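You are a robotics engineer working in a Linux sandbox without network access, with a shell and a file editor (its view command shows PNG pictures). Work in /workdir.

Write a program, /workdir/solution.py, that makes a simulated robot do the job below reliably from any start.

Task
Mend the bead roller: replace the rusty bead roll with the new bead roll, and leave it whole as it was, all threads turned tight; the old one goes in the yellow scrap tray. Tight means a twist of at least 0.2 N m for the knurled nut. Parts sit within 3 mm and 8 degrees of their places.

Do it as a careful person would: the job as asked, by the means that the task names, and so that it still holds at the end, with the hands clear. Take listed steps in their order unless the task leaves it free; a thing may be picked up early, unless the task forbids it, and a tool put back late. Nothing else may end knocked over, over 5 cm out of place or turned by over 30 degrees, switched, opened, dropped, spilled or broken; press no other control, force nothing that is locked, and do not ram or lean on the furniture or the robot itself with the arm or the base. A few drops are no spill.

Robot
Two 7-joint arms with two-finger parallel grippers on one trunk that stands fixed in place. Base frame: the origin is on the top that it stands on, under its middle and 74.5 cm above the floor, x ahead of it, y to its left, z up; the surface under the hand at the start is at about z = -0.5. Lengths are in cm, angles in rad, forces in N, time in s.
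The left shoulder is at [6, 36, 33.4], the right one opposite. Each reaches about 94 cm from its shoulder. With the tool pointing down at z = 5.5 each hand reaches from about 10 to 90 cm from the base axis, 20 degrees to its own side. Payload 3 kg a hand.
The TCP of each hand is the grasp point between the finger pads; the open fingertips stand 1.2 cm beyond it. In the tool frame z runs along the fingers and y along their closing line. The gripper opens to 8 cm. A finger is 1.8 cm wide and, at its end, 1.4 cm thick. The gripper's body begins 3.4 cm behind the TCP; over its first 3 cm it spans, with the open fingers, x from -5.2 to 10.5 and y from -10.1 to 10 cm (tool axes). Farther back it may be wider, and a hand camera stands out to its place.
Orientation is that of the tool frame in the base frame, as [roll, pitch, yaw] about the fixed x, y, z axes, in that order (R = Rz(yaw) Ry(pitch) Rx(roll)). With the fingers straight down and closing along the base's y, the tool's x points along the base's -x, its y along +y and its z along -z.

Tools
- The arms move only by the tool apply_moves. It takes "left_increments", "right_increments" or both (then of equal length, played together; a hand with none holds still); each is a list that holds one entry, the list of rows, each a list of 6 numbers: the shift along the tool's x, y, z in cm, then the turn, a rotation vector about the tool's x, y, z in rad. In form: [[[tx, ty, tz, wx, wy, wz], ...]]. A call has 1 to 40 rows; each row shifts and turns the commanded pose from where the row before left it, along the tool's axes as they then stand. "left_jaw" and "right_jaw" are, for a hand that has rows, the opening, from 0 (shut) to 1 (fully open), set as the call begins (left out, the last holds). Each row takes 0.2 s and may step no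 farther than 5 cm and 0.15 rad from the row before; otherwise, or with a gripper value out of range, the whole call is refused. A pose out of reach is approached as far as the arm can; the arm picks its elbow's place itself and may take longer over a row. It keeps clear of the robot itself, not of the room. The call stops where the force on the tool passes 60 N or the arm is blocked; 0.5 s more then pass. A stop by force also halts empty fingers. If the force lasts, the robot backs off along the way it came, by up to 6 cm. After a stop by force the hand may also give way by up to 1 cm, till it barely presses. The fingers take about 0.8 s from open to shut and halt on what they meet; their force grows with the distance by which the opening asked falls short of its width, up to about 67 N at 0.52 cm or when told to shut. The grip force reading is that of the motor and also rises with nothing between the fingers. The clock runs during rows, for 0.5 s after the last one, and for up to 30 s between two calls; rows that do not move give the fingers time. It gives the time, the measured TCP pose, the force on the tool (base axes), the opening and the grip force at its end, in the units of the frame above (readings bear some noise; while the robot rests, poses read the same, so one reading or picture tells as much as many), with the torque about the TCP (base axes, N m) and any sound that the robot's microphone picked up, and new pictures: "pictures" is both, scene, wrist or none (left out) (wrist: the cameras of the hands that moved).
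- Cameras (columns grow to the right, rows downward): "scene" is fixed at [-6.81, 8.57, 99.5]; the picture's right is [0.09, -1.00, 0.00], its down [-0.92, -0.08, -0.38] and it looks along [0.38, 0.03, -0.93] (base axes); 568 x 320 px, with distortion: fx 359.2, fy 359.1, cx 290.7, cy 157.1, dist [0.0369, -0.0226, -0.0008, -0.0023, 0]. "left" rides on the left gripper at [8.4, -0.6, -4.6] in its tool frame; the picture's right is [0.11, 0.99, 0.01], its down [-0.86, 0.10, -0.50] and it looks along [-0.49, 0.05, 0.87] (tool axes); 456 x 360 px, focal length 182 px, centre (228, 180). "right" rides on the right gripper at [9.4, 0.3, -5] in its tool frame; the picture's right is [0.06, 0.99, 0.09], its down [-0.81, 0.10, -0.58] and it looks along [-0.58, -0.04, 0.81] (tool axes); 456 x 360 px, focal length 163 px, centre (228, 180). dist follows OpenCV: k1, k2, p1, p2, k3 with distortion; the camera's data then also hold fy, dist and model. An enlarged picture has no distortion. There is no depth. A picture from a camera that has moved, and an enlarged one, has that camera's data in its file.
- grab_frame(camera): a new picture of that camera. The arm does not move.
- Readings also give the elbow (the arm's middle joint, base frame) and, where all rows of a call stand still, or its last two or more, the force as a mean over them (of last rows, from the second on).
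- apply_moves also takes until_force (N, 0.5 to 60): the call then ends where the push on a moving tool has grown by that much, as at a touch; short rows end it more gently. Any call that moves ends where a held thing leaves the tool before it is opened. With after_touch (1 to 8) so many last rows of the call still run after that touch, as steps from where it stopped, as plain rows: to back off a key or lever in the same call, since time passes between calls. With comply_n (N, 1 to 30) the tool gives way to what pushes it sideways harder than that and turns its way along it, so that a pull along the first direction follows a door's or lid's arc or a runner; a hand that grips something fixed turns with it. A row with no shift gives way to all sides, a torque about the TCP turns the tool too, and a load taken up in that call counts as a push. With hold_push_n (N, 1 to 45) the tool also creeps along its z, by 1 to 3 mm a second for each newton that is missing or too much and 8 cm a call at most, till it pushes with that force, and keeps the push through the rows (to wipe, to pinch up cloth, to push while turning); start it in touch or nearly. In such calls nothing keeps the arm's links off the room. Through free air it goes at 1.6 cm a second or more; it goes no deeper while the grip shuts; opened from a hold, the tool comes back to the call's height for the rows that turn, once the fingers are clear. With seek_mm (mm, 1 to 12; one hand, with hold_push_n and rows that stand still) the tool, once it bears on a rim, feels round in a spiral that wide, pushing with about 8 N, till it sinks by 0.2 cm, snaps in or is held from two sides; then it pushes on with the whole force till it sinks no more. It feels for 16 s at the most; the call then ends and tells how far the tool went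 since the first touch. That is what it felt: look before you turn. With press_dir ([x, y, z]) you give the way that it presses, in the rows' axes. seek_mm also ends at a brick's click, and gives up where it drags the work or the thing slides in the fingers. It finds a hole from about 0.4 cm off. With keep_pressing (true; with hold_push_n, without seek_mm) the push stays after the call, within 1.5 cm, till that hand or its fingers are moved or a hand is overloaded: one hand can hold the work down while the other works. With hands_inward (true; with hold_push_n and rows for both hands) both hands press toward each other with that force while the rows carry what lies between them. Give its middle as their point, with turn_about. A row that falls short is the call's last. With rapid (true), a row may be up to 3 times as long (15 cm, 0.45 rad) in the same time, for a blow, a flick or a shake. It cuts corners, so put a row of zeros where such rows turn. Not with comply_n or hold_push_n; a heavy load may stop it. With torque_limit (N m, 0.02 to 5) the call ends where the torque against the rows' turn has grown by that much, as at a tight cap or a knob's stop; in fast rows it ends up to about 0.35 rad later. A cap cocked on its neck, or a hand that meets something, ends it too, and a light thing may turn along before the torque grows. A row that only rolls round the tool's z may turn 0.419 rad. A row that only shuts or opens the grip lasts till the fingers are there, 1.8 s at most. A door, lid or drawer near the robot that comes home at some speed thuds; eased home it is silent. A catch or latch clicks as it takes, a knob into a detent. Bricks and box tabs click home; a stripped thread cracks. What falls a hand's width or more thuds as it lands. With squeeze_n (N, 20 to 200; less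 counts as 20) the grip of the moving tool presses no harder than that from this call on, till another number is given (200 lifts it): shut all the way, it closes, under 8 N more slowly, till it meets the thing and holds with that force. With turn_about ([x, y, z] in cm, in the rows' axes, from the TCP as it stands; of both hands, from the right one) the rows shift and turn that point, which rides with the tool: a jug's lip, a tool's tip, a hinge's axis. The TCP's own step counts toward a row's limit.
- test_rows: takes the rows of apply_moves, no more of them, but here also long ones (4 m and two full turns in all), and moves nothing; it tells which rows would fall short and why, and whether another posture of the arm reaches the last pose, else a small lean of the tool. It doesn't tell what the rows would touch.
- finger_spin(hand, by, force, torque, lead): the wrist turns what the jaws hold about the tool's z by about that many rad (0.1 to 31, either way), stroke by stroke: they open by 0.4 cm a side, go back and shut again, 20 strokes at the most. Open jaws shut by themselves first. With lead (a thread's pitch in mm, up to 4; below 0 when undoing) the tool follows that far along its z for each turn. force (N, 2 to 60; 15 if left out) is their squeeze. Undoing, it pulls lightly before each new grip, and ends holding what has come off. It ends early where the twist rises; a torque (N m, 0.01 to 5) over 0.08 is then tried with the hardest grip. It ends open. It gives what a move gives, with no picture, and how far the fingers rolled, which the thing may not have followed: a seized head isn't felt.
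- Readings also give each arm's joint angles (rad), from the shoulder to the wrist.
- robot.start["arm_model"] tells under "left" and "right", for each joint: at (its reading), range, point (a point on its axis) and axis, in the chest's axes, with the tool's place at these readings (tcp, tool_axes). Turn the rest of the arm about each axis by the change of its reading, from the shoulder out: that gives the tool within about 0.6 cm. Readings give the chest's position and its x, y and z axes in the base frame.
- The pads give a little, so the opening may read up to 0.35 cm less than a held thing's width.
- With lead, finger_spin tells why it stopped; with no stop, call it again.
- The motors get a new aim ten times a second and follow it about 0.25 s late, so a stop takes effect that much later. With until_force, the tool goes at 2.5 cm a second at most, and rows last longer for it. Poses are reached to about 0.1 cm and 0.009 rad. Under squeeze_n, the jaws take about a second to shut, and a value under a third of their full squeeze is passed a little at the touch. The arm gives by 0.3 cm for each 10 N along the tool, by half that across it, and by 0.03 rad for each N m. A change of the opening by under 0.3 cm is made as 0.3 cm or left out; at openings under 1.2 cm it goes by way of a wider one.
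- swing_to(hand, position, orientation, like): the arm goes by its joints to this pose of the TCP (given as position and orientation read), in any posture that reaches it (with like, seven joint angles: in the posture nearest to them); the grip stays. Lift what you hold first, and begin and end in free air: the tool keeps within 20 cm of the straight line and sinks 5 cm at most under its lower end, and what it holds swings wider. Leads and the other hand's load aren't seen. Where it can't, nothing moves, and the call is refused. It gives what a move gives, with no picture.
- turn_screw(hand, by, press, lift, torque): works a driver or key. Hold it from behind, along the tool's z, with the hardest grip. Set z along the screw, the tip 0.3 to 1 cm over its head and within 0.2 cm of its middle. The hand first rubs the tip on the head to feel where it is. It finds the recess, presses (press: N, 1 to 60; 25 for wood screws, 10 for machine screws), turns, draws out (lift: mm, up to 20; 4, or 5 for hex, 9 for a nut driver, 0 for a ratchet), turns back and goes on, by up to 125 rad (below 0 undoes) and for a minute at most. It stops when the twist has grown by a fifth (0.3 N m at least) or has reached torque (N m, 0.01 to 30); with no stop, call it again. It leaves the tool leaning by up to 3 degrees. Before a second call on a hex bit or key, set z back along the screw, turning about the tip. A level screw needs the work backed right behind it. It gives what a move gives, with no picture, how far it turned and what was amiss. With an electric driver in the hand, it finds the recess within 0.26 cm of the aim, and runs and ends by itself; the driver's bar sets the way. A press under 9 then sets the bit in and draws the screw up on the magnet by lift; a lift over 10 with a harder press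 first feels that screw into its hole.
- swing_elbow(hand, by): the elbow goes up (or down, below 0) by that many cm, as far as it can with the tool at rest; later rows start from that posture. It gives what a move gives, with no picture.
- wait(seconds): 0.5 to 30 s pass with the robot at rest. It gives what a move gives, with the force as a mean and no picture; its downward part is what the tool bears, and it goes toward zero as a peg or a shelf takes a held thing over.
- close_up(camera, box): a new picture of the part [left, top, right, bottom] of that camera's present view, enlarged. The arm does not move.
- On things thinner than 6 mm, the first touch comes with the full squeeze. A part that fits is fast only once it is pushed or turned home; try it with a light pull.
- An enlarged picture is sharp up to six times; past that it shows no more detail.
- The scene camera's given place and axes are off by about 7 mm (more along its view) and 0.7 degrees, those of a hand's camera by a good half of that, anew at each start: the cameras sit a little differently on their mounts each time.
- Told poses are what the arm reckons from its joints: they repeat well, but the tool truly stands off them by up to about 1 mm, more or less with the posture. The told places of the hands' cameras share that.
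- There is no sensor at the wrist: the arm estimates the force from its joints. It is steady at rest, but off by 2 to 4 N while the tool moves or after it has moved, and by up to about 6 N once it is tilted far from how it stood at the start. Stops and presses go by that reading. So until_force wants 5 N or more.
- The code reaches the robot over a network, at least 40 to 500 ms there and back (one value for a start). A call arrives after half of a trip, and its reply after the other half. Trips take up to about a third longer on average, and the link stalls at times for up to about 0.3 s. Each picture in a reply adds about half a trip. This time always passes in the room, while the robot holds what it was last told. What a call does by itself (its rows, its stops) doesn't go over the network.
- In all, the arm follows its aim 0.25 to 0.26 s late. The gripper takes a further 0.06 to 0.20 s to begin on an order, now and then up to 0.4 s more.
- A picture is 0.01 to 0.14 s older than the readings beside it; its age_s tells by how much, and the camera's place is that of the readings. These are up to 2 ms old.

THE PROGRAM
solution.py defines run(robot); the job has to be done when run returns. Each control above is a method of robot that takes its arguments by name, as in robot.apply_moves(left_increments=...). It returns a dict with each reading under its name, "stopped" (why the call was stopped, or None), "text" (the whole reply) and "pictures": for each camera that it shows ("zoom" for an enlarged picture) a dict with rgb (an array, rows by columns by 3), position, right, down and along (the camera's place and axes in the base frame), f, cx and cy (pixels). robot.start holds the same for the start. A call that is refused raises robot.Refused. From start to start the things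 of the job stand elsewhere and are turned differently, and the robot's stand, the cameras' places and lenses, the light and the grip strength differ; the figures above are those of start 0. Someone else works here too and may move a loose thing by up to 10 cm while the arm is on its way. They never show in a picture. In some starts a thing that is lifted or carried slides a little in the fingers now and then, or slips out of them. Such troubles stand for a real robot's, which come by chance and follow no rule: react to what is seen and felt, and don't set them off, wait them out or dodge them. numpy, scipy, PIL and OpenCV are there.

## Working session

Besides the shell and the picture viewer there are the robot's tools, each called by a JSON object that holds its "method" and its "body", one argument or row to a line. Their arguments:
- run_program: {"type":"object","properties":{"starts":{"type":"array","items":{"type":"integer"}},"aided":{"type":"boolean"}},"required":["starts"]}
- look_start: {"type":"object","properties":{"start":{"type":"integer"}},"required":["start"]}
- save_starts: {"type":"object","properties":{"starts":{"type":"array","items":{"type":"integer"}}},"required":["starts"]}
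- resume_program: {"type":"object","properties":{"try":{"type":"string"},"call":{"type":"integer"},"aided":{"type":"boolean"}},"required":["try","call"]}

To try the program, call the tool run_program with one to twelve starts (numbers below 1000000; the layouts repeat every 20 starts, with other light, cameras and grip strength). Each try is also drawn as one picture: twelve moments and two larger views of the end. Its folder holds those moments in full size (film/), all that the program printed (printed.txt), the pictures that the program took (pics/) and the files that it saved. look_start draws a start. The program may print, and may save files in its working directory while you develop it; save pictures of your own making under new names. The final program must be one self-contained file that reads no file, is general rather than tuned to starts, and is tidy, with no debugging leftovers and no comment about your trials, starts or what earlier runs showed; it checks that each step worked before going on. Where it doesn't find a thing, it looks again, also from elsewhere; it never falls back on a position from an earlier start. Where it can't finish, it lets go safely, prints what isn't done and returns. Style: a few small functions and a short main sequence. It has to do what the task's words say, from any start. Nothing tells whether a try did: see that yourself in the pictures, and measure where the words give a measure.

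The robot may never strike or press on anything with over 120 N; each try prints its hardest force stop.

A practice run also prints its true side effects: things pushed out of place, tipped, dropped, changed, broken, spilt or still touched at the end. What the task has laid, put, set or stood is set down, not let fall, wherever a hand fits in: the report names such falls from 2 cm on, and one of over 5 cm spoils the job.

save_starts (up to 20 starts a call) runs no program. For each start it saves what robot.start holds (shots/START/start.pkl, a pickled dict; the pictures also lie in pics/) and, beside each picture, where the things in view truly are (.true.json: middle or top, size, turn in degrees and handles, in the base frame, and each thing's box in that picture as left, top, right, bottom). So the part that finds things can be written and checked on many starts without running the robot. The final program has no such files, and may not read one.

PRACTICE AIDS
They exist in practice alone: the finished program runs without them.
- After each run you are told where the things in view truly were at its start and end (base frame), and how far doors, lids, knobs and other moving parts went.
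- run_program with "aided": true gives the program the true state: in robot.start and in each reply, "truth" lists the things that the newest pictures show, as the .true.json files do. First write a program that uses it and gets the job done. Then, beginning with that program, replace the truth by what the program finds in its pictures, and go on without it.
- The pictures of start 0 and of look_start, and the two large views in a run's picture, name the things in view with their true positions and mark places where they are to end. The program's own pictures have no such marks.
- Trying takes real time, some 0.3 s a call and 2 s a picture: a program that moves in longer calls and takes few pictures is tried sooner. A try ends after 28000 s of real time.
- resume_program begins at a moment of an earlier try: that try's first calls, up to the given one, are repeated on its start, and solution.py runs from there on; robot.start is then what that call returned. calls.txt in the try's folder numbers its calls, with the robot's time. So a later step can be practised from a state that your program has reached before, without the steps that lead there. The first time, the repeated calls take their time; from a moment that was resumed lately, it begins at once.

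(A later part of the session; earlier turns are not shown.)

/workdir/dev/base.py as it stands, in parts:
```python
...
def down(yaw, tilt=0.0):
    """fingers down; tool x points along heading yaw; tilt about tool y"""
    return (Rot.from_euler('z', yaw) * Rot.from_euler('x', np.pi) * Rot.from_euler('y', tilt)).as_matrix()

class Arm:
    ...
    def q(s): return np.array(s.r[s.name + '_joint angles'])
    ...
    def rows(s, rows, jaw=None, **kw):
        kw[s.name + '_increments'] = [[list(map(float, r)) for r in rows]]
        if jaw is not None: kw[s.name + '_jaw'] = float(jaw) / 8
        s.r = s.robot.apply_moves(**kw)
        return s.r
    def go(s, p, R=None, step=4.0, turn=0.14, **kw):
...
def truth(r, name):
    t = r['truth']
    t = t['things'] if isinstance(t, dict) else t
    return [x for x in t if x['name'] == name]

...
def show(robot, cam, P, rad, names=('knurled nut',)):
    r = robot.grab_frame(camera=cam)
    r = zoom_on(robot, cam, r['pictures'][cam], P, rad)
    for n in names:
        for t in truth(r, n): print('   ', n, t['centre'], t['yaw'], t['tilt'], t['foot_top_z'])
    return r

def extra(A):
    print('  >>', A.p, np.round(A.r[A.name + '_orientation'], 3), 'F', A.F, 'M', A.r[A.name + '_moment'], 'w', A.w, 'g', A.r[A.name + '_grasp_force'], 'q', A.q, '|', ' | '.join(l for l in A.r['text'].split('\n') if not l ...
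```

View /tmp/a.png

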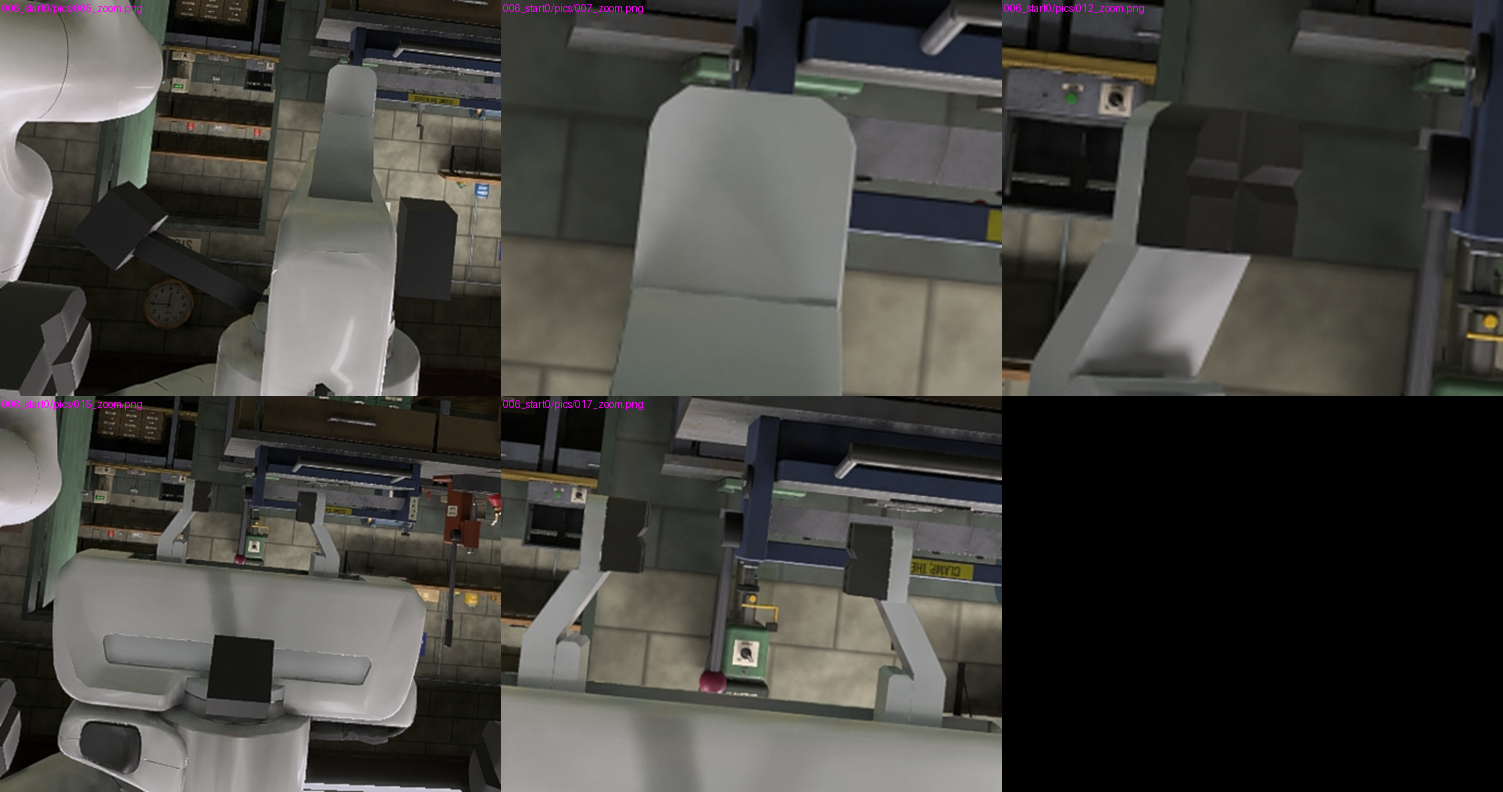

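```bash
cd /workdir
cat dev/base.py > solution.py; cat >> solution.py <<'EOF'
def st(A, tag=''):
    print(tag, A.p, np.round(A.r[A.name + '_orientation'], 3).tolist(), 'F', A.F, 'Mz', A.r[A.name + '_moment'][2], 'w', A.w, 'q', A.q[[0, 2, 6]], A.r['clock'], (A.r['stopped'] or '')[:150], A.r.get('fingers rolled'))
def tr(robot):
    r = robot.grab_frame(camera='right')
    print('     ', [(t['centre'], t['yaw'], t['tilt']) for n in ('knurled nut', 'bead roller frame') for t in truth(r, n)])
def run(robot):
    import builtins
    L, A = Arm(robot, 'left'), Arm(robot, 'right')
    a = np.radians(-125.5); T = -0.5
    c = np.array([28.65, 10.18, 0]); u = np.array([np.cos(a), np.sin(a), 0]); Z = np.array([0, 0, 1.])
    R = down(-1.0)
    A.go([28, 0, 30])
    A.r = robot.swing_to(hand='right', position=[32, -2, 28], orientation=list(Rot.from_matrix(R).as_euler('xyz')), like=[0.9, 0, 0, 2.2, 0, 0.9, -1])
    A.go([34.2, -2, 6], R); A.go([34.2, -2, 3], R, until_force=8);  A.go([34.2, -2, 0.9], R, until_force=8)
    A.rows([[0] * 6], jaw=0, squeeze_n=25); st(A)
    A.go([34.2, -2, 16], R)
    p = c + 7.88 * u
    R = down(-0.6)
    A.go(p + 15 * Z, R); A.go(p + 13 * Z, R); A.go(p + 12.2 * Z, R); tr(robot)
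    show(robot, 'right', A.p, 4)
    A.go(p + 11.0 * Z, R, step=0.05, until_force=5); st(A, 'touch'); tr(robot)
    def turn(t, lead=0.125, **kw):
        n = int(np.ceil(abs(t) / kw.pop('step', 0.4)))
        A.rows([[0, 0, lead * t / n / 2 / np.pi, 0, 0, t / n]] * n, **kw)
    try:
        turn(4.5)
    except robot.Refused as e:
        print(e); turn(4.5, step=0.14)
    st(A, 'first'); tr(robot)
    A.rows([[0, 0, -0.1, 0, 0, 0]] * 4); st(A, 'pull'); tr(robot)
    A.rows([[0, 0, 0.1, 0, 0, 0]] * 3); st(A, 'back')
    for k in range(14):
        A.rows([[0] * 6], jaw=4)
        turn(-3.14 - (k == 0) * 0.7, 0)
        A.go([*p[:2], A.p[2] + 0.04], down(-1.3))
        A.rows([[0] * 6], jaw=0, squeeze_n=40); st(A, 'shut')
        turn(3.14, 0, torque_limit=0.15); st(A, 'turn'); tr(robot)
        if A.r['stopped'] and k > 6: break
    A.r = robot.finger_spin(hand='right', by=3, lead=1.25, torque=0.35); st(A, 'spin'); tr(robot); extra(A)
EOF
```

```text
(no output)
```

{"method": "resume_program", "body": {
  "try": "004_start0",
  "call": 71,
  "aided": true
}}

```text
start 0: the program ran to its end; ended at 577 s after 70 calls; force stops 0; side effects: the hand isn't clear of br frame; picture: runs/007_start0/film.png
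truly, at the start (base frame, cm): bead roller frame middle [28.7, 10.1, 5.0], turned -125.0 degrees; new bead roll middle [27.6, 41.7, 2.5], turned 37.0 degrees; bridge bar middle [28.7, 10.1, 9.2], turned -125.0 degrees; bearing keeper middle [31.6, 14.1, 7.6], turned -125.0 degrees; knurled nut middle [33.3, 16.6, 10.4], turned -103.0 degrees; knurled nut middle [24.2, 3.6, 10.4], turned -163.0 degrees; rusty bead roll middle [28.7, 10.1, 5.7], turned -125.0 degrees; yellow scrap tray top [23.7, -13.0, -0.1], turned -87.0 degrees; bead roller leaflet middle [52.5, 5.5, 12.8], turned -91.0 degrees; roll rest middle [26.8, 41.9, 1.3], turned -88.0 degrees
truly, at the end (base frame, cm): bead roller frame middle [28.7, 10.1, 5.0], turned -126.0 degrees; new bead roll middle [27.6, 41.7, 2.5], turned 37.0 degrees; bridge bar middle [28.6, 10.2, 9.2], turned -126.0 degrees; bearing keeper middle [31.5, 14.2, 7.6], turned -126.0 degrees; bearing keeper middle [25.8, 6.1, 7.6], turned -125.0 degrees; knurled nut middle [24.1, 3.7, 10.7], turned 82.0 degrees; knurled nut middle [13.9, -2.9, 0.2], turned 179.0 degrees; rusty bead roll middle [28.7, 10.1, 5.7], turned -125.0 degrees; yellow scrap tray top [23.6, -13.1, -0.1], turned -87.0 degrees; scrap tray middle [23.6, -13.1, 1.1], turned -87.0 degrees; bead roller leaflet middle [52.5, 5.5, 12.8], turned -91.0 degrees; roll rest middle [26.8, 41.9, 1.3], turned -88.0 degrees; shop rag middle [56.0, 88.4, 16.6], its own corners [[51.5, 95.3, 15.8], [58.5, 96.0, 15.8], [68.1, 86.3, 18.4], [51.2, 76.6, 16.0]], 53% lying open
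 q [ 2.272  0.234 -1.056  2.592  0.464  0.476 -1.019] None 520.4
shut [24.07  3.77 11.72] [3.14, 0.002, -1.309] F [0.4 0.  1.6] Mz 0.06 w 2.77 q [ 2.272 -1.056 -1.021] 522.0  None
turn [24.08  3.68 11.67] [-3.14, 0.002, 1.826] F [ 3.5 -4.9 -0.5] Mz -0.03 w 2.77 q [ 2.644 -1.382  1.691] 524.4  None
      [([24.0, 3.7, 10.9], 69.0, 0), ([13.9, -2.9, 0.2], 179.0, 0), ([28.6, 10.1, 5.0], -126.0, 0)]
right go [24.07  3.76 11.81] err [ 0.03  0.03 -0.06] [0.002 0.002 0.01 ] F [ 1.3 -1.3  0.7] w 3.98 q [ 2.293  0.243 -1.073  2.59   0.471  0.48  -1.023] None 530.1
shut [24.06  3.69 11.74] [-3.14, -0.002, -1.31] F [ 0.7 -1.3  0.2] Mz 0.05 w 2.77 q [ 2.295 -1.075 -1.021] 531.4  None
turn [24.05  3.71 11.69] [3.142, -0.004, 1.835] F [ 1.9 -2.2  0.7] Mz -0.09 w 2.75 q [ 2.644 -1.384  1.679] 533.8  None
      [([24.0, 3.7, 10.8], -111.0, 0), ([13.9, -2.9, 0.2], 179.0, 0), ([28.6, 10.1, 5.0], -126.0, 0)]
right go [24.07  3.76 11.84] err [ 0.06 -0.04 -0.07] [-0.002 -0.     0.009] F [ 0.8 -1.7  0.3] w 3.95 q [ 2.3    0.244 -1.082  2.59   0.48   0.485 -1.033] None 538.7
shut [24.08  3.69 11.84] [3.138, -0.002, -1.3] F [-2.6 -6.8  3.2] Mz 0.05 w 2.77 q [ 2.304 -1.086 -1.035] 540.1  None
turn [24.07  3.74 11.79] [-3.14, -0.005, 1.84] F [-2.9 -3.2  0.8] Mz 0.0 w 2.75 q [ 2.648 -1.388  1.672] 542.5  None
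      [([24.1, 3.7, 10.8], 70.0, 0), ([13.9, -2.9, 0.2], 179.0, 0), ([28.6, 10.1, 5.0], -126.0, 0)]
right go [24.07  3.76 11.86] err [ 0.05  0.02 -0.04] [ 0.002 -0.004  0.005] F [ 0.6  0.3 -2.1] w 3.95 q [ 2.304  0.244 -1.082  2.592  0.483  0.478 -1.038] None 547.3
shut [24.09  3.69 11.86] [-3.142, 0.004, -1.312] F [ 0.7  0.2 -2.1] Mz 0.0 w 2.75 q [ 2.311 -1.091 -1.028] 548.9  None
turn [24.08  3.73 11.81] [3.141, -0.002, 1.921] F [ 0.8 -3.2  0.9] Mz -0.03 w 2.75 q [ 2.644 -1.384  1.602] 552.2 stopped in row 8 (right hand): the torque grew by the amount asked; the commanded pose is now the measured one None
      [([24.1, 3.7, 10.7], -106.0, 0), ([13.9, -2.9, 0.2], 179.0, 0), ([28.7, 10.1, 5.0], -126.0, 0)]
spin [24.06  3.74 11.74] [-3.138, -0.002, 2.056] F [ 0.3  0.5 -0.7] Mz -0.03 w 4.3 q [ 2.576 -1.316  1.573] 576.7  3.002
      [([24.1, 3.7, 10.7], 82.0, 0), ([13.9, -2.9, 0.2], 179.0, 0), ([28.7, 10.1, 5.0], -126.0, 0)]
  >> [24.06  3.74 11.74] [-3.138e+00 -2.000e-03  2.056e+00] F [ 0.3  0.5 -0.7] M [-0.02, 0.14, -0.03] w 4.3 g 0.1 q [ 2.576  0.553 -1.316  2.539  0.939  0.684  1.573] | clock: 576.7 | stops so far: 1, the hardest at 64 N | fingers rolled: 3.002 | strokes: 3
```

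```bash
cd /workdir; sed 's/(\[13.9, -2.9, 0.2\], 179.0, 0), //' runs/007_start0/printed.txt | grep -v "^right go .24.07  3.76 1.*None" | cut -c1-190 | head -32
```

```text
right go [28  0 30] err [-0.08  0.07  0.07] [ 0.003 -0.004  0.002] F [ 1.5 -0.3 -0.1] w 4.45 q [-0.211 -0.817  1.107  2.463  0.759  1.241  1.037] None 438.2
right go [34.2 -2.   6. ] err [ 0.04 -0.01  0.06] [ 0.004 -0.     0.   ] F [ 3.7 -1.3  1.1] w 4.45 q [ 0.911  0.286 -0.028  2.576  0.026  0.276 -1.283] None 444.1
right go [34.2 -2.   3. ] err [0.   0.   0.02] [ 0.004 -0.     0.   ] F [ 2.4 -0.3  1.7] w 4.45 q [ 0.901  0.384 -0.017  2.555  0.028  0.199 -1.283] None 446.1
right go [34.2 -2.   0.9] err [ 0.   -0.03  0.  ] [-0.009  0.003  0.   ] F [1.2 0.3 3.2] w 4.45 q [ 0.92   0.452 -0.028  2.527  0.073  0.171 -1.318] None 447.7
 [34.19 -2.05  0.89] [3.133, -0.004, -1.002] F [0.9 0.1 2.8] Mz 0.17 w 2.9 q [ 0.922 -0.028 -1.318] 450.1  None
right go [34.2 -2.  16. ] err [-0.04 -0.09  0.  ] [ 0.002 -0.003 -0.001] F [ 2.3 -1.   1. ] w 2.9 q [ 0.929 -0.005 -0.052  2.595  0.003  0.548 -1.269] None 451.8
      [([24.0, 3.8, 11.5], -84.0, 1), ([28.7, 10.2, 5.0], -126.0, 0)]
    knurled nut [24.0, 3.8, 11.6] -84.0 1 [10.9, 12.3]
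    knurled nut [13.9, -2.9, 0.2] 179.0 0 [-0.5, 0.9]
right go [24.07  3.76 11.  ] err [-0.06  0.06  0.86] [-0.    -0.     0.006] F [ 3.1 -0.6  0.2] w 2.8 q [ 1.04   0.101  0.101  2.611 -0.023  0.431 -1.374] stopped in row 11 (right hand): the 
touch [24.01  3.82 11.86] [-3.142, 0.0, -0.606] F [ 3.1 -0.6  0.2] Mz -0.14 w 2.8 q [ 1.04   0.101 -1.374] 459.8 stopped in row 11 (right hand): the force on the tool changed by as much as w
      [([24.1, 3.8, 11.1], -70.0, 0), ([28.7, 10.2, 5.0], -126.0, 0)]
first [24.05  3.65 11.79] [-3.14, 0.003, 1.412] F [ 0.6 -6.2  0.9] Mz 0.01 w 2.8 q [ 2.663 -1.408  2.079] 464.8  None
      [([24.0, 3.7, 11.0], 45.0, 0), ([28.6, 10.1, 5.0], -126.0, 0)]
pull [24.05  3.65 11.8 ] [3.142, 0.0, 1.416] F [  3.4  -3.4 -11. ] Mz -0.03 w 2.8 q [ 2.669 -1.41   2.072] 466.7  None
      [([24.0, 3.7, 11.0], 45.0, 0), ([28.6, 10.1, 5.0], -126.0, 0)]
back [24.05  3.65 11.8 ] [3.142, 0.0, 1.416] F [ 1.1 -5.7 -2. ] Mz -0.02 w 2.8 q [ 2.667 -1.41   2.07 ] 468.5  None
shut [24.09  3.73 11.83] [3.141, 0.005, -1.312] F [ 1.3  0.2 -1.2] Mz -0.09 w 2.85 q [ 2.314 -1.094 -1.038] 475.8  None
turn [24.09  3.73 11.82] [-3.141, 0.005, -1.669] F [ 2.7 -1.3  0. ] Mz -0.04 w 2.85 q [ 2.405 -1.169 -0.759] 477.0 stopped in row 3 (right hand): the torque grew by the amount asked; the com
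      [([24.1, 3.7, 11.0], 24.0, 0), ([28.6, 10.1, 5.0], -126.0, 0)]
shut [24.05  3.71 11.77] [-3.136, 0.0, -1.307] F [ 0.6 -0.3 -0.3] Mz -0.06 w 2.85 q [ 2.33  -1.105 -1.047] 487.8  None
turn [24.06  3.71 11.76] [-3.14, 0.003, -2.07] F [ 0.9 -1.2 -1.1] Mz -0.04 w 2.85 q [ 2.463 -1.216 -0.415] 489.2 stopped in row 3 (right hand): the torque grew by the amount asked; the comma
      [([24.1, 3.7, 11.0], -19.0, 0), ([28.6, 10.1, 5.0], -126.0, 0)]
shut [24.09  3.8  11.77] [3.14, -0.002, -1.309] F [-0.9 -1.8  2.7] Mz -0.03 w 2.88 q [ 2.32  -1.098 -1.049] 499.2  None
turn [24.18  3.76 11.74] [-3.139, -0.002, -2.553] F [ 2.5 -0.6  0.9] Mz 0.05 w 2.88 q [ 2.512 -1.26  -0.007] 501.2 stopped in row 5 (right hand): the torque grew by the amount asked; the com
      [([24.1, 3.7, 11.0], -91.0, 0), ([28.7, 10.1, 5.0], -125.0, 0)]
shut [24.04  3.76 11.76] [-3.14, 0.002, -1.314] F [ 0.3 -2.5  0.8] Mz -0.11 w 2.88 q [ 2.297 -1.075 -1.023] 510.3  None
turn [24.06  3.76 11.76] [-3.14, 0.004, -1.647] F [ 1.9 -1.  -2.5] Mz -0.04 w 2.88 q [ 2.37  -1.138 -0.749] 511.5 stopped in row 3 (right hand): the torque grew by the amount asked; the comm
      [([24.1, 3.7, 11.0], -110.0, 0), ([28.6, 10.1, 5.0], -126.0, 0)]
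shut [24.07  3.77 11.72] [3.14, 0.002, -1.309] F [0.4 0.  1.6] Mz 0.06 w 2.77 q [ 2.272 -1.056 -1.021] 522.0  None
turn [24.08  3.68 11.67] [-3.14, 0.002, 1.826] F [ 3.5 -4.9 -0.5] Mz -0.03 w 2.77 q [ 2.644 -1.382  1.691] 524.4  None
      [([24.0, 3.7, 10.9], 69.0, 0), ([28.6, 10.1, 5.0], -126.0, 0)]
```

```bash
cd /workdir; tail -3 runs/007_start0/calls.txt
cat dev/base.py > solution.py; cat >> solution.py <<'EOF'
def st(A, tag=''):
    print(tag, A.p, np.round(A.r[A.name + '_orientation'], 3).tolist(), 'F', A.F, 'Mz', A.r[A.name + '_moment'][2], 'w', A.w, 'q', A.q[[0, 2, 6]], A.r['clock'], (A.r['stopped'] or '')[:250], A.r.get('fingers rolled'), [k + str(A.r[k]) for k in A.r if 'sound' in k or 'hear' in k])
def tr(robot):
    r = robot.grab_frame(camera='right')
    print('     ', [(t['centre'], t['yaw']) for n in ('knurled nut', 'bead roller frame') for t in truth(r, n) if t['centre'][2] > 3])
def run(robot):
    L, A = Arm(robot, 'left'), Arm(robot, 'right')
    Z = np.array([0, 0, 1.]); p = np.array([24.07, 3.72, 0])
    R = down(-0.1)
    A.go(p + 22 * Z)
    A.r = robot.swing_to(hand='right', position=list(p + 22 * Z), orientation=list(Rot.from_matrix(down(0.6)).as_euler('xyz')), like=[1.1, 0, 0, 2.2, 0, 0.9, -2.5])
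    R = down(0.6)
    A.go(p + 15 * Z, R); A.go(p + 12.2 * Z, R); A.go(p + 11.4 * Z, R)
    for k in range(8):
        A.rows([[0] * 6] + [[0, 0, 0.00833, 0, 0, 0.4188]] * 9, jaw=0, squeeze_n=20, torque_limit=0.3); st(A, 'turn'); tr(robot)
        if A.r['stopped']: break
        A.rows([[0] * 6] + [[0, 0, 0, 0, 0, -0.4188]] * 9, jaw=4); st(A, 'back')
    for k in range(3):
        A.rows([[0, 0, 0, 0, 0, 0.03]] * 3); st(A, 'more')
    tr(robot)
    A.rows([[0] * 6], jaw=4); st(A, 'open')
    A.go([*p[:2], A.p[2]], R)
    A.r = robot.finger_spin(hand='right', by=3, lead=1.25, torque=0.35); st(A, 'spin'); tr(robot); extra(A)
    A.go([*p[:2], A.p[2]], R)
    for sq in (30, 45, 70):
        A.rows([[0] * 6], jaw=0, squeeze_n=sq); st(A, 'shut')
        for k in range(3):
            A.rows([[0, 0, 0, 0, 0, 0.02]] * 3); st(A, 'more')
        tr(robot)
EOF
```

```text
139 552.5 s grab_frame
140 576.7 s finger_spin
141 577.0 s grab_frame
```

{"method": "resume_program", "body": {
  "try": "007_start0",
  "call": 140,
  "aided": true
}}

```text
start 0: the program ran to its end; ended at 682 s after 43 calls; force stops 0; side effects: br nut0 is still touched; picture: runs/008_start0/film.png
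truly, at the start (base frame, cm): bead roller frame middle [28.7, 10.1, 5.0], turned -125.0 degrees; new bead roll middle [27.6, 41.7, 2.5], turned 37.0 degrees; bridge bar middle [28.7, 10.1, 9.2], turned -125.0 degrees; bearing keeper middle [31.6, 14.1, 7.6], turned -125.0 degrees; knurled nut middle [33.3, 16.6, 10.4], turned -103.0 degrees; knurled nut middle [24.2, 3.6, 10.4], turned -163.0 degrees; rusty bead roll middle [28.7, 10.1, 5.7], turned -125.0 degrees; yellow scrap tray top [23.7, -13.0, -0.1], turned -87.0 degrees; bead roller leaflet middle [52.5, 5.5, 12.8], turned -91.0 degrees; roll rest middle [26.8, 41.9, 1.3], turned -88.0 degrees
truly, at the end (base frame, cm): bead roller frame middle [28.6, 10.1, 5.0], turned -126.0 degrees; new bead roll middle [27.6, 41.7, 2.5], turned 37.0 degrees; bridge bar middle [28.6, 10.2, 9.2], turned -126.0 degrees; bearing keeper middle [31.5, 14.1, 7.6], turned -126.0 degrees; bearing keeper middle [25.8, 6.2, 7.6], turned -126.0 degrees; knurled nut middle [24.0, 3.7, 10.3], turned 112.0 degrees; knurled nut middle [13.9, -2.9, 0.2], turned 179.0 degrees; rusty bead roll middle [28.6, 10.1, 5.7], turned -125.0 degrees; yellow scrap tray top [23.6, -13.1, -0.1], turned -87.0 degrees; scrap tray middle [23.6, -13.1, 1.1], turned -87.0 degrees; bead roller leaflet middle [52.5, 5.5, 12.8], turned -91.0 degrees; roll rest middle [26.8, 41.9, 1.3], turned -88.0 degrees; shop rag middle [56.0, 88.4, 16.6], its own corners [[51.5, 95.3, 15.8], [58.5, 96.0, 15.8], [68.1, 86.3, 18.4], [51.2, 76.6, 16.0]], 53% lying open
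6] F [ 0.8 -0.1 -0.7] Mz -0.05 w 3.98 q [ 1.555 -0.387  0.805] 627.5  None []
right go [24.07  3.72 10.93] err [0.02 0.08 0.06] [ 0.003 -0.003 -0.81 ] F [ 0.5 -0.2 -0.7] w 3.98 q [ 2.637  0.84  -1.375  2.503  1.203  0.902  2.072] None 631.3
spin [24.1   3.78 10.98] [3.141, -0.005, -2.637] F [0.6 0.6 0.2] Mz 0.01 w 4.38 q [ 2.211 -0.988  0.286] 658.9  3.002 []
      [([24.0, 3.7, 10.3], 110.0), ([28.6, 10.1, 5.0], -126.0)]
  >> [24.1   3.78 10.98] [ 3.141 -0.005 -2.637] F [0.6 0.6 0.2] M [0.0, 0.08, 0.01] w 4.38 g 0.1 q [ 2.211  0.253 -0.988  2.585  0.492  0.468  0.286] | clock: 658.9 | stops so far: 1, the hardest at 64 N | fingers rolled: 3.002 | strokes: 3
right go [24.07  3.72 10.98] err [0.   0.08 0.03] [ 0.006  0.002 -0.809] F [ 2.1 -1.4 -1.6] w 4.38 q [ 2.642  0.846 -1.379  2.505  1.215  0.908  2.066] None 663.5
shut [24.04  3.79 11.  ] [-3.136, -0.003, 1.407] F [ 3.1 -1.6 -1. ] Mz -0.16 w 2.85 q [ 2.642 -1.377  2.068] 665.4  None []
more [24.    3.77 11.01] [3.142, -0.005, 1.407] F [ 2.5 -1.4 -0.9] Mz -0.16 w 2.83 q [ 2.646 -1.379  2.072] 666.8  None []
more [24.    3.77 11.01] [3.142, -0.005, 1.407] F [ 2.3 -1.9 -0.5] Mz -0.13 w 2.83 q [ 2.646 -1.379  2.07 ] 668.1  None []
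more [24.    3.77 11.01] [3.142, -0.005, 1.407] F [ 2.4 -1.6 -0.5] Mz -0.09 w 2.83 q [ 2.646 -1.379  2.07 ] 669.5  None []
      [([24.0, 3.7, 10.3], 110.0), ([28.6, 10.1, 5.0], -126.0)]
shut [24.01  3.77 11.01] [3.142, -0.005, 1.407] F [ 1.8 -2.  -0.5] Mz -0.08 w 2.8 q [ 2.646 -1.379  2.07 ] 671.3  None []
more [24.01  3.77 11.01] [3.142, -0.005, 1.407] F [ 2.6 -1.4 -1.4] Mz -0.13 w 2.8 q [ 2.646 -1.379  2.072] 672.7  None []
more [24.    3.77 11.01] [3.142, -0.005, 1.405] F [ 2.2 -1.7 -0.8] Mz -0.21 w 2.8 q [ 2.648 -1.379  2.072] 674.1  None []
more [24.01  3.77 11.02] [-3.141, -0.005, 1.403] F [ 0.4 -2.7  0.3] Mz -0.12 w 2.8 q [ 2.648 -1.379  2.073] 675.5  None []
      [([24.0, 3.7, 10.3], 110.0), ([28.6, 10.1, 5.0], -126.0)]
shut [24.    3.77 11.02] [-3.141, -0.007, 1.396] F [ 4.7 -0.4 -1.6] Mz -0.31 w 2.77 q [ 2.648 -1.379  2.08 ] 677.3  None []
more [24.    3.77 11.02] [-3.141, -0.005, 1.396] F [ 3.1 -0.9 -1.5] Mz -0.25 w 2.77 q [ 2.648 -1.379  2.08 ] 678.7  None []
more [24.    3.77 11.02] [-3.141, -0.005, 1.396] F [ 3.2 -0.6 -1.5] Mz -0.29 w 2.77 q [ 2.648 -1.379  2.08 ] 680.0  None []
more [24.    3.77 11.02] [-3.141, -0.005, 1.396] F [ 2.  -1.6 -1.1] Mz -0.22 w 2.75 q [ 2.648 -1.379  2.08 ] 681.4  None []
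      [([24.0, 3.7, 10.3], 112.0), ([28.6, 10.1, 5.0], -126.0)]
```

```bash
cd /workdir; grep -v "^right go" runs/008_start0/printed.txt | cut -c1-330 | head -26
```

```text
turn [24.07  3.73 11.32] [-3.141, 0.003, 3.11] F [ 0.8 -1.3  1.6] Mz 0.12 w 2.88 q [ 1.574 -0.408  1.093] 591.8  None []
      [([24.1, 3.7, 10.6], -135.0), ([28.7, 10.1, 5.0], -126.0)]
back [24.06  3.79 11.32] [-3.14, -0.002, 0.606] F [ 0.2 -1.5  1.5] Mz -0.13 w 3.98 q [ 1.133  0.012 -2.602] 595.2  None []
turn [24.05  3.71 11.21] [-3.142, 0.003, 3.108] F [ 1.2 -1.7 -0.2] Mz -0.08 w 2.9 q [ 1.599 -0.431  1.086] 599.7  None []
      [([24.0, 3.7, 10.5], 8.0), ([28.6, 10.1, 5.0], -126.0)]
back [24.04  3.75 11.19] [-3.14, -0.002, 0.609] F [-1.4 -1.3  0.2] Mz -0.07 w 4.0 q [ 1.143e+00  2.000e-03 -2.604e+00] 603.0  None []
turn [24.03  3.75 11.1 ] [3.141, 0.0, 3.109] F [ 0.4 -0.9 -0.1] Mz -0.08 w 2.9 q [ 1.607 -0.438  1.077] 607.2  None []
      [([24.0, 3.7, 10.4], 151.0), ([28.6, 10.1, 5.0], -126.0)]
back [24.07  3.75 11.07] [3.141, -0.005, 0.609] F [ 0.5 -1.4 -1. ] Mz -0.02 w 4.0 q [ 1.143  0.    -2.599] 610.5  None []
turn [24.05  3.74 11.  ] [3.142, 0.002, 3.108] F [-0.8 -1.1 -0.8] Mz -0.03 w 2.85 q [ 1.614 -0.443  1.073] 614.3  None []
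      [([24.0, 3.7, 10.4], -67.0), ([28.6, 10.1, 5.0], -126.0)]
back [24.08  3.77 11.01] [3.14, -0.002, 0.606] F [-0.5 -0.5  1.5] Mz -0.03 w 3.95 q [ 1.131  0.012 -2.595] 617.7  None []
turn [24.13  3.74 10.93] [-3.141, 0.0, -2.621] F [ 0.6 -1.4 -0.4] Mz -0.01 w 2.9 q [ 1.531 -0.367  0.534] 621.5 stopped in row 10 (right hand): the torque grew by the amount asked; the commanded pose is now the measured one None []
      [([24.0, 3.7, 10.3], 113.0), ([28.6, 10.1, 5.0], -126.0)]
more [24.13  3.73 10.93] [3.142, 0.0, -2.714] F [ 2.9 -1.4 -1. ] Mz 0.22 w 2.9 q [ 1.539 -0.374  0.625] 623.2  None []
more [24.13  3.73 10.93] [-3.141, 0.002, -2.801] F [ 2.  -1.3 -0.5] Mz 0.06 w 2.9 q [ 1.546 -0.38   0.712] 624.6  None []
more [24.15  3.72 10.93] [3.141, 0.002, -2.894] F [ 1.  -0.2 -0.6] Mz 0.0 w 2.88 q [ 1.555 -0.387  0.803] 626.0  None []
      [([24.0, 3.7, 10.3], 113.0), ([28.6, 10.1, 5.0], -126.0)]
open [24.14  3.72 10.93] [3.141, 0.002, -2.896] F [ 0.8 -0.1 -0.7] Mz -0.05 w 3.98 q [ 1.555 -0.387  0.805] 627.5  None []
spin [24.1   3.78 10.98] [3.141, -0.005, -2.637] F [0.6 0.6 0.2] Mz 0.01 w 4.38 q [ 2.211 -0.988  0.286] 658.9  3.002 []
      [([24.0, 3.7, 10.3], 110.0), ([28.6, 10.1, 5.0], -126.0)]
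  >> [24.1   3.78 10.98] [ 3.141 -0.005 -2.637] F [0.6 0.6 0.2] M [0.0, 0.08, 0.01] w 4.38 g 0.1 q [ 2.211  0.253 -0.988  2.585  0.492  0.468  0.286] | clock: 658.9 | stops so far: 1, the hardest at 64 N | fingers rolled: 3.002 | strokes: 3
shut [24.04  3.79 11.  ] [-3.136, -0.003, 1.407] F [ 3.1 -1.6 -1. ] Mz -0.16 w 2.85 q [ 2.642 -1.377  2.068] 665.4  None []
more [24.    3.77 11.01] [3.142, -0.005, 1.407] F [ 2.5 -1.4 -0.9] Mz -0.16 w 2.83 q [ 2.646 -1.379  2.072] 666.8  None []
more [24.    3.77 11.01] [3.142, -0.005, 1.407] F [ 2.3 -1.9 -0.5] Mz -0.13 w 2.83 q [ 2.646 -1.379  2.07 ] 668.1  None []
more [24.    3.77 11.01] [3.142, -0.005, 1.407] F [ 2.4 -1.6 -0.5] Mz -0.09 w 2.83 q [ 2.646 -1.379  2.07 ] 669.5  None []
```

```bash
cd /workdir; grep -n " 627.5 " runs/008_start0/calls.txt; python3 - <<'EOF'
s=open('solution.py').read()
s=s[:s.index('def run(')]+'''def run(robot):
    L, A = Arm(robot, 'left'), Arm(robot, 'right')
    A.rows([[0, 0, 0, 0, 0, -0.4188]] * 4); st(A, 'back')
    for sq in (30, 45, 70):
        A.rows([[0] * 6], jaw=0, squeeze_n=sq); st(A, 'shut')
        for k in range(5):
            A.rows([[0, 0, 0, 0, 0, 0.02]] * 2); st(A, 'more')
        tr(robot)
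    for tl in (0.35, 0.5, 0.7):
        A.rows([[0] * 6] + [[0, 0, 0, 0, 0, -0.3]], jaw=4); st(A, 'back')
        A.rows([[0] * 6] + [[0, 0, 0, 0, 0, 0.03]] * 20, jaw=0, torque_limit=tl); st(A, 'tl%s' % tl); tr(robot)
    A.rows([[0] * 6] + [[0, 0, 0, 0, 0, -0.3]], jaw=4); st(A, 'back')
    A.r = robot.finger_spin(hand='right', by=2, lead=1.25, torque=0.35, force=50); st(A, 'spin'); tr(robot); extra(A)
'''
open('solution.py','w').write(s)
EOF
```

```text
164:164 627.5 s apply_moves
```

{"method": "resume_program", "body": {
  "try": "008_start0",
  "call": 164,
  "aided": true
}}

```text
start 0: the program ran to its end; ended at 686 s after 34 calls; force stops 0; side effects: the hand isn't clear of br frame; picture: runs/009_start0/film.png
truly, at the start (base frame, cm): bead roller frame middle [28.7, 10.1, 5.0], turned -125.0 degrees; new bead roll middle [27.6, 41.7, 2.5], turned 37.0 degrees; bridge bar middle [28.7, 10.1, 9.2], turned -125.0 degrees; bearing keeper middle [31.6, 14.1, 7.6], turned -125.0 degrees; knurled nut middle [33.3, 16.6, 10.4], turned -103.0 degrees; knurled nut middle [24.2, 3.6, 10.4], turned -163.0 degrees; rusty bead roll middle [28.7, 10.1, 5.7], turned -125.0 degrees; yellow scrap tray top [23.7, -13.0, -0.1], turned -87.0 degrees; bead roller leaflet middle [52.5, 5.5, 12.8], turned -91.0 degrees; roll rest middle [26.8, 41.9, 1.3], turned -88.0 degrees
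truly, at the end (base frame, cm): bead roller frame middle [28.6, 10.1, 5.0], turned -126.0 degrees; new bead roll middle [27.6, 41.7, 2.5], turned 37.0 degrees; bridge bar middle [28.6, 10.2, 9.2], turned -126.0 degrees; bearing keeper middle [25.8, 6.2, 7.6], turned -126.0 degrees; knurled nut middle [24.1, 3.7, 10.3], turned 96.0 degrees; knurled nut middle [13.9, -2.9, 0.2], turned 179.0 degrees; rusty bead roll middle [28.6, 10.1, 5.7], turned -125.0 degrees; scrap tray middle [23.6, -13.1, 1.1], turned -87.0 degrees; bead roller leaflet middle [52.5, 5.5, 12.8], turned -91.0 degrees; roll rest middle [26.8, 41.9, 1.3], turned -88.0 degrees; shop rag middle [56.0, 88.4, 16.6], its own corners [[51.5, 95.3, 15.8], [58.5, 96.0, 15.8], [68.1, 86.3, 18.4], [51.2, 76.6, 16.0]], 53% lying open

more [24.09  3.77 10.95] [-3.141, -0.002, -1.693] F [ 1.2 -0.3  2.1] Mz 0.17 w 2.85 q [ 1.417 -0.257 -0.363] 649.3  None []
more [24.09  3.77 10.96] [3.141, -0.002, -1.738] F [1.9 1.6 0.9] Mz -0.09 w 2.85 q [ 1.421 -0.26  -0.318] 650.5  None []
more [24.06  3.78 10.97] [3.142, -0.004, -1.779] F [ 1.3  1.5 -0.2] Mz -0.08 w 2.83 q [ 1.422 -0.264 -0.279] 651.6  None []
more [24.06  3.78 10.98] [-3.141, -0.004, -1.82] F [ 0.4  1.8 -0.5] Mz -0.21 w 2.8 q [ 1.426 -0.267 -0.236] 652.8  None []
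      [([24.0, 3.7, 10.3], 107.0), ([28.6, 10.1, 5.0], -126.0)]
back [24.05  3.82 11.  ] [3.141, -0.003, -1.52] F [ 0.5 -0.2 -0.4] Mz -0.01 w 4.0 q [ 1.382 -0.225 -0.524] 655.4  None []
tl0.35 [24.04  3.79 11.03] [-3.141, -0.003, -1.527] F [-0.1  0.   0.8] Mz -0.01 w 2.85 q [ 1.381 -0.223 -0.515] 656.9 stopped in row 3 (right hand): the torque grew by the amount asked; the commanded pose is now the measured one None []
      [([24.0, 3.7, 10.3], 106.0), ([28.6, 10.1, 5.0], -126.0)]
back [24.08  3.76 11.  ] [3.142, -0.005, -1.22] F [ 1.8  1.  -1.3] Mz 0.08 w 4.05 q [ 1.335 -0.182 -0.812] 658.7  None []
tl0.5 [24.05  3.76 11.04] [-3.141, -0.005, -1.335] F [ 1.   0.  -1.4] Mz -0.15 w 2.75 q [ 1.342 -0.187 -0.698] 661.1 stopped in row 6 (right hand): the torque grew by the amount asked; the commanded pose is now the measured one None []
      [([24.0, 3.7, 10.3], 104.0), ([28.6, 10.1, 5.0], -126.0)]
back [24.03  3.76 11.02] [3.142, -0.005, -1.021] F [ 2.1 -0.9 -0.2] Mz 0.01 w 4.05 q [ 1.299 -0.145 -0.998] 662.9  None []
tl0.7 [24.05  3.79 11.04] [-3.142, -0.003, -1.485] F [-1.3  0.5  1.2] Mz -0.07 w 2.75 q [ 1.328 -0.173 -0.546] 669.2 stopped in row 18 (right hand): the torque grew by the amount asked; the commanded pose is now the measured one None []
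      [([24.1, 3.7, 10.3], 97.0), ([28.6, 10.1, 5.0], -126.0)]
back [24.05  3.79 11.03] [-3.141, -0.005, -1.171] F [ 0.2 -0.3  0.3] Mz -0.04 w 4.05 q [ 1.283 -0.131 -0.846] 670.9  None []
spin [24.05  3.77 11.04] [3.141, -0.005, -1.473] F [ 0.   0.7 -0.4] Mz -0.01 w 4.45 q [ 1.295 -0.143 -0.548] 685.0 the twist at the wrist rose to the torque asked for 0.297 []
      [([24.1, 3.7, 10.3], 96.0), ([28.6, 10.1, 5.0], -126.0)]
  >> [24.05  3.77 11.04] [ 3.141 -0.005 -1.473] F [ 0.   0.7 -0.4] M [-0.11, -0.02, -0.01] w 4.45 g 0.1 q [ 1.295  0.127 -0.143  2.606  0.037  0.414 -0.548] | clock: 685.0 | stops so far: 1, the hardest at 64 N | fingers rolled: 0.297 | strokes: 2 | stopped: the twist at the wrist rose to the torque asked for
```

```bash
cd /workdir; cat runs/009_start0/printed.txt | cut -c1-130 | head -17
```

```text
back [24.08  3.78 10.92] [3.138, 0.0, -1.21] F [-0.5  0.4  1.4] Mz -0.17 w 3.98 q [ 1.379 -0.223 -0.846] 629.1  None []
shut [24.08  3.74 10.91] [3.138, 0.0, -1.215] F [-3.6  0.9  1.2] Mz -0.1 w 2.8 q [ 1.381 -0.223 -0.838] 630.8  None []
more [24.08  3.74 10.91] [3.138, -0.002, -1.248] F [-3.5  0.1  1.2] Mz 0.13 w 2.8 q [ 1.384 -0.225 -0.805] 632.0  None []
more [24.08  3.72 10.91] [3.14, -0.003, -1.284] F [-3.9 -1.2  1.4] Mz 0.23 w 2.8 q [ 1.386 -0.229 -0.766] 633.2  None []
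more [24.08  3.72 10.91] [-3.141, -0.004, -1.327] F [-1.5 -0.8  1.3] Mz 0.28 w 2.83 q [ 1.391 -0.232 -0.723] 634.3  None []
more [24.08  3.74 10.91] [-3.141, -0.003, -1.368] F [-2.2 -2.4  1.7] Mz 0.09 w 2.85 q [ 1.395 -0.236 -0.677] 635.5  None []
more [24.08  3.74 10.91] [3.141, -0.005, -1.408] F [-1.7 -0.8  2. ] Mz 0.14 w 2.85 q [ 1.398 -0.239 -0.639] 636.6  None []
      [([24.0, 3.7, 10.3], 108.0), ([28.6, 10.1, 5.0], -126.0)]
shut [24.08  3.74 10.91] [-3.142, -0.005, -1.414] F [-4.4 -0.9  2.4] Mz -0.01 w 2.85 q [ 1.398 -0.239 -0.634] 638.5  None []
more [24.08  3.73 10.91] [-3.142, 0.004, -1.448] F [-1.1 -0.5  1.9] Mz 0.21 w 2.85 q [ 1.398 -0.239 -0.607] 639.7  None []
more [24.08  3.69 10.92] [3.141, 0.0, -1.49] F [-2.8 -2.8  2.1] Mz -0.02 w 2.88 q [ 1.401 -0.243 -0.564] 641.6  None []
more [24.08  3.75 10.92] [3.142, -0.004, -1.532] F [-2.2 -2.5  1.7] Mz 0.26 w 2.88 q [ 1.405 -0.246 -0.52 ] 642.8  None []
more [24.08  3.74 10.92] [-3.141, -0.005, -1.573] F [-2.3 -0.3  2. ] Mz 0.2 w 2.88 q [ 1.408 -0.25  -0.478] 643.9  None []
more [24.08  3.75 10.93] [3.141, 0.0, -1.609] F [-2.3 -0.3  1.8] Mz 0.2 w 2.88 q [ 1.41  -0.251 -0.447] 645.1  None []
      [([24.0, 3.7, 10.3], 107.0), ([28.6, 10.1, 5.0], -126.0)]
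shut [24.08  3.75 10.94] [-3.141, -0.002, -1.618] F [-3.   0.6  1.8] Mz 0.07 w 2.85 q [ 1.412 -0.251 -0.438] 647.0  None []
more [24.08  3.76 10.94] [-3.141, -0.002, -1.651] F [ 1.3 -1.   2.1] Mz 0.32 w 2.85 q [ 1.414 -0.255 -0.405] 648.1  None []
```

{"method": "save_starts", "body": {
  "starts": [20,21,22,36,38]
}}

```text
shots/20: start.pkl, pics/000_scene.true.json, pics/000_right.true.json, pics/000_left.true.json
shots/21: start.pkl, pics/000_scene.true.json, pics/000_right.true.json, pics/000_left.true.json
shots/22: start.pkl, pics/000_scene.true.json, pics/000_right.true.json, pics/000_left.true.json
shots/36: start.pkl, pics/000_scene.true.json, pics/000_right.true.json, pics/000_left.true.json
shots/38: start.pkl, pics/000_scene.true.json, pics/000_right.true.json, pics/000_left.true.json
```

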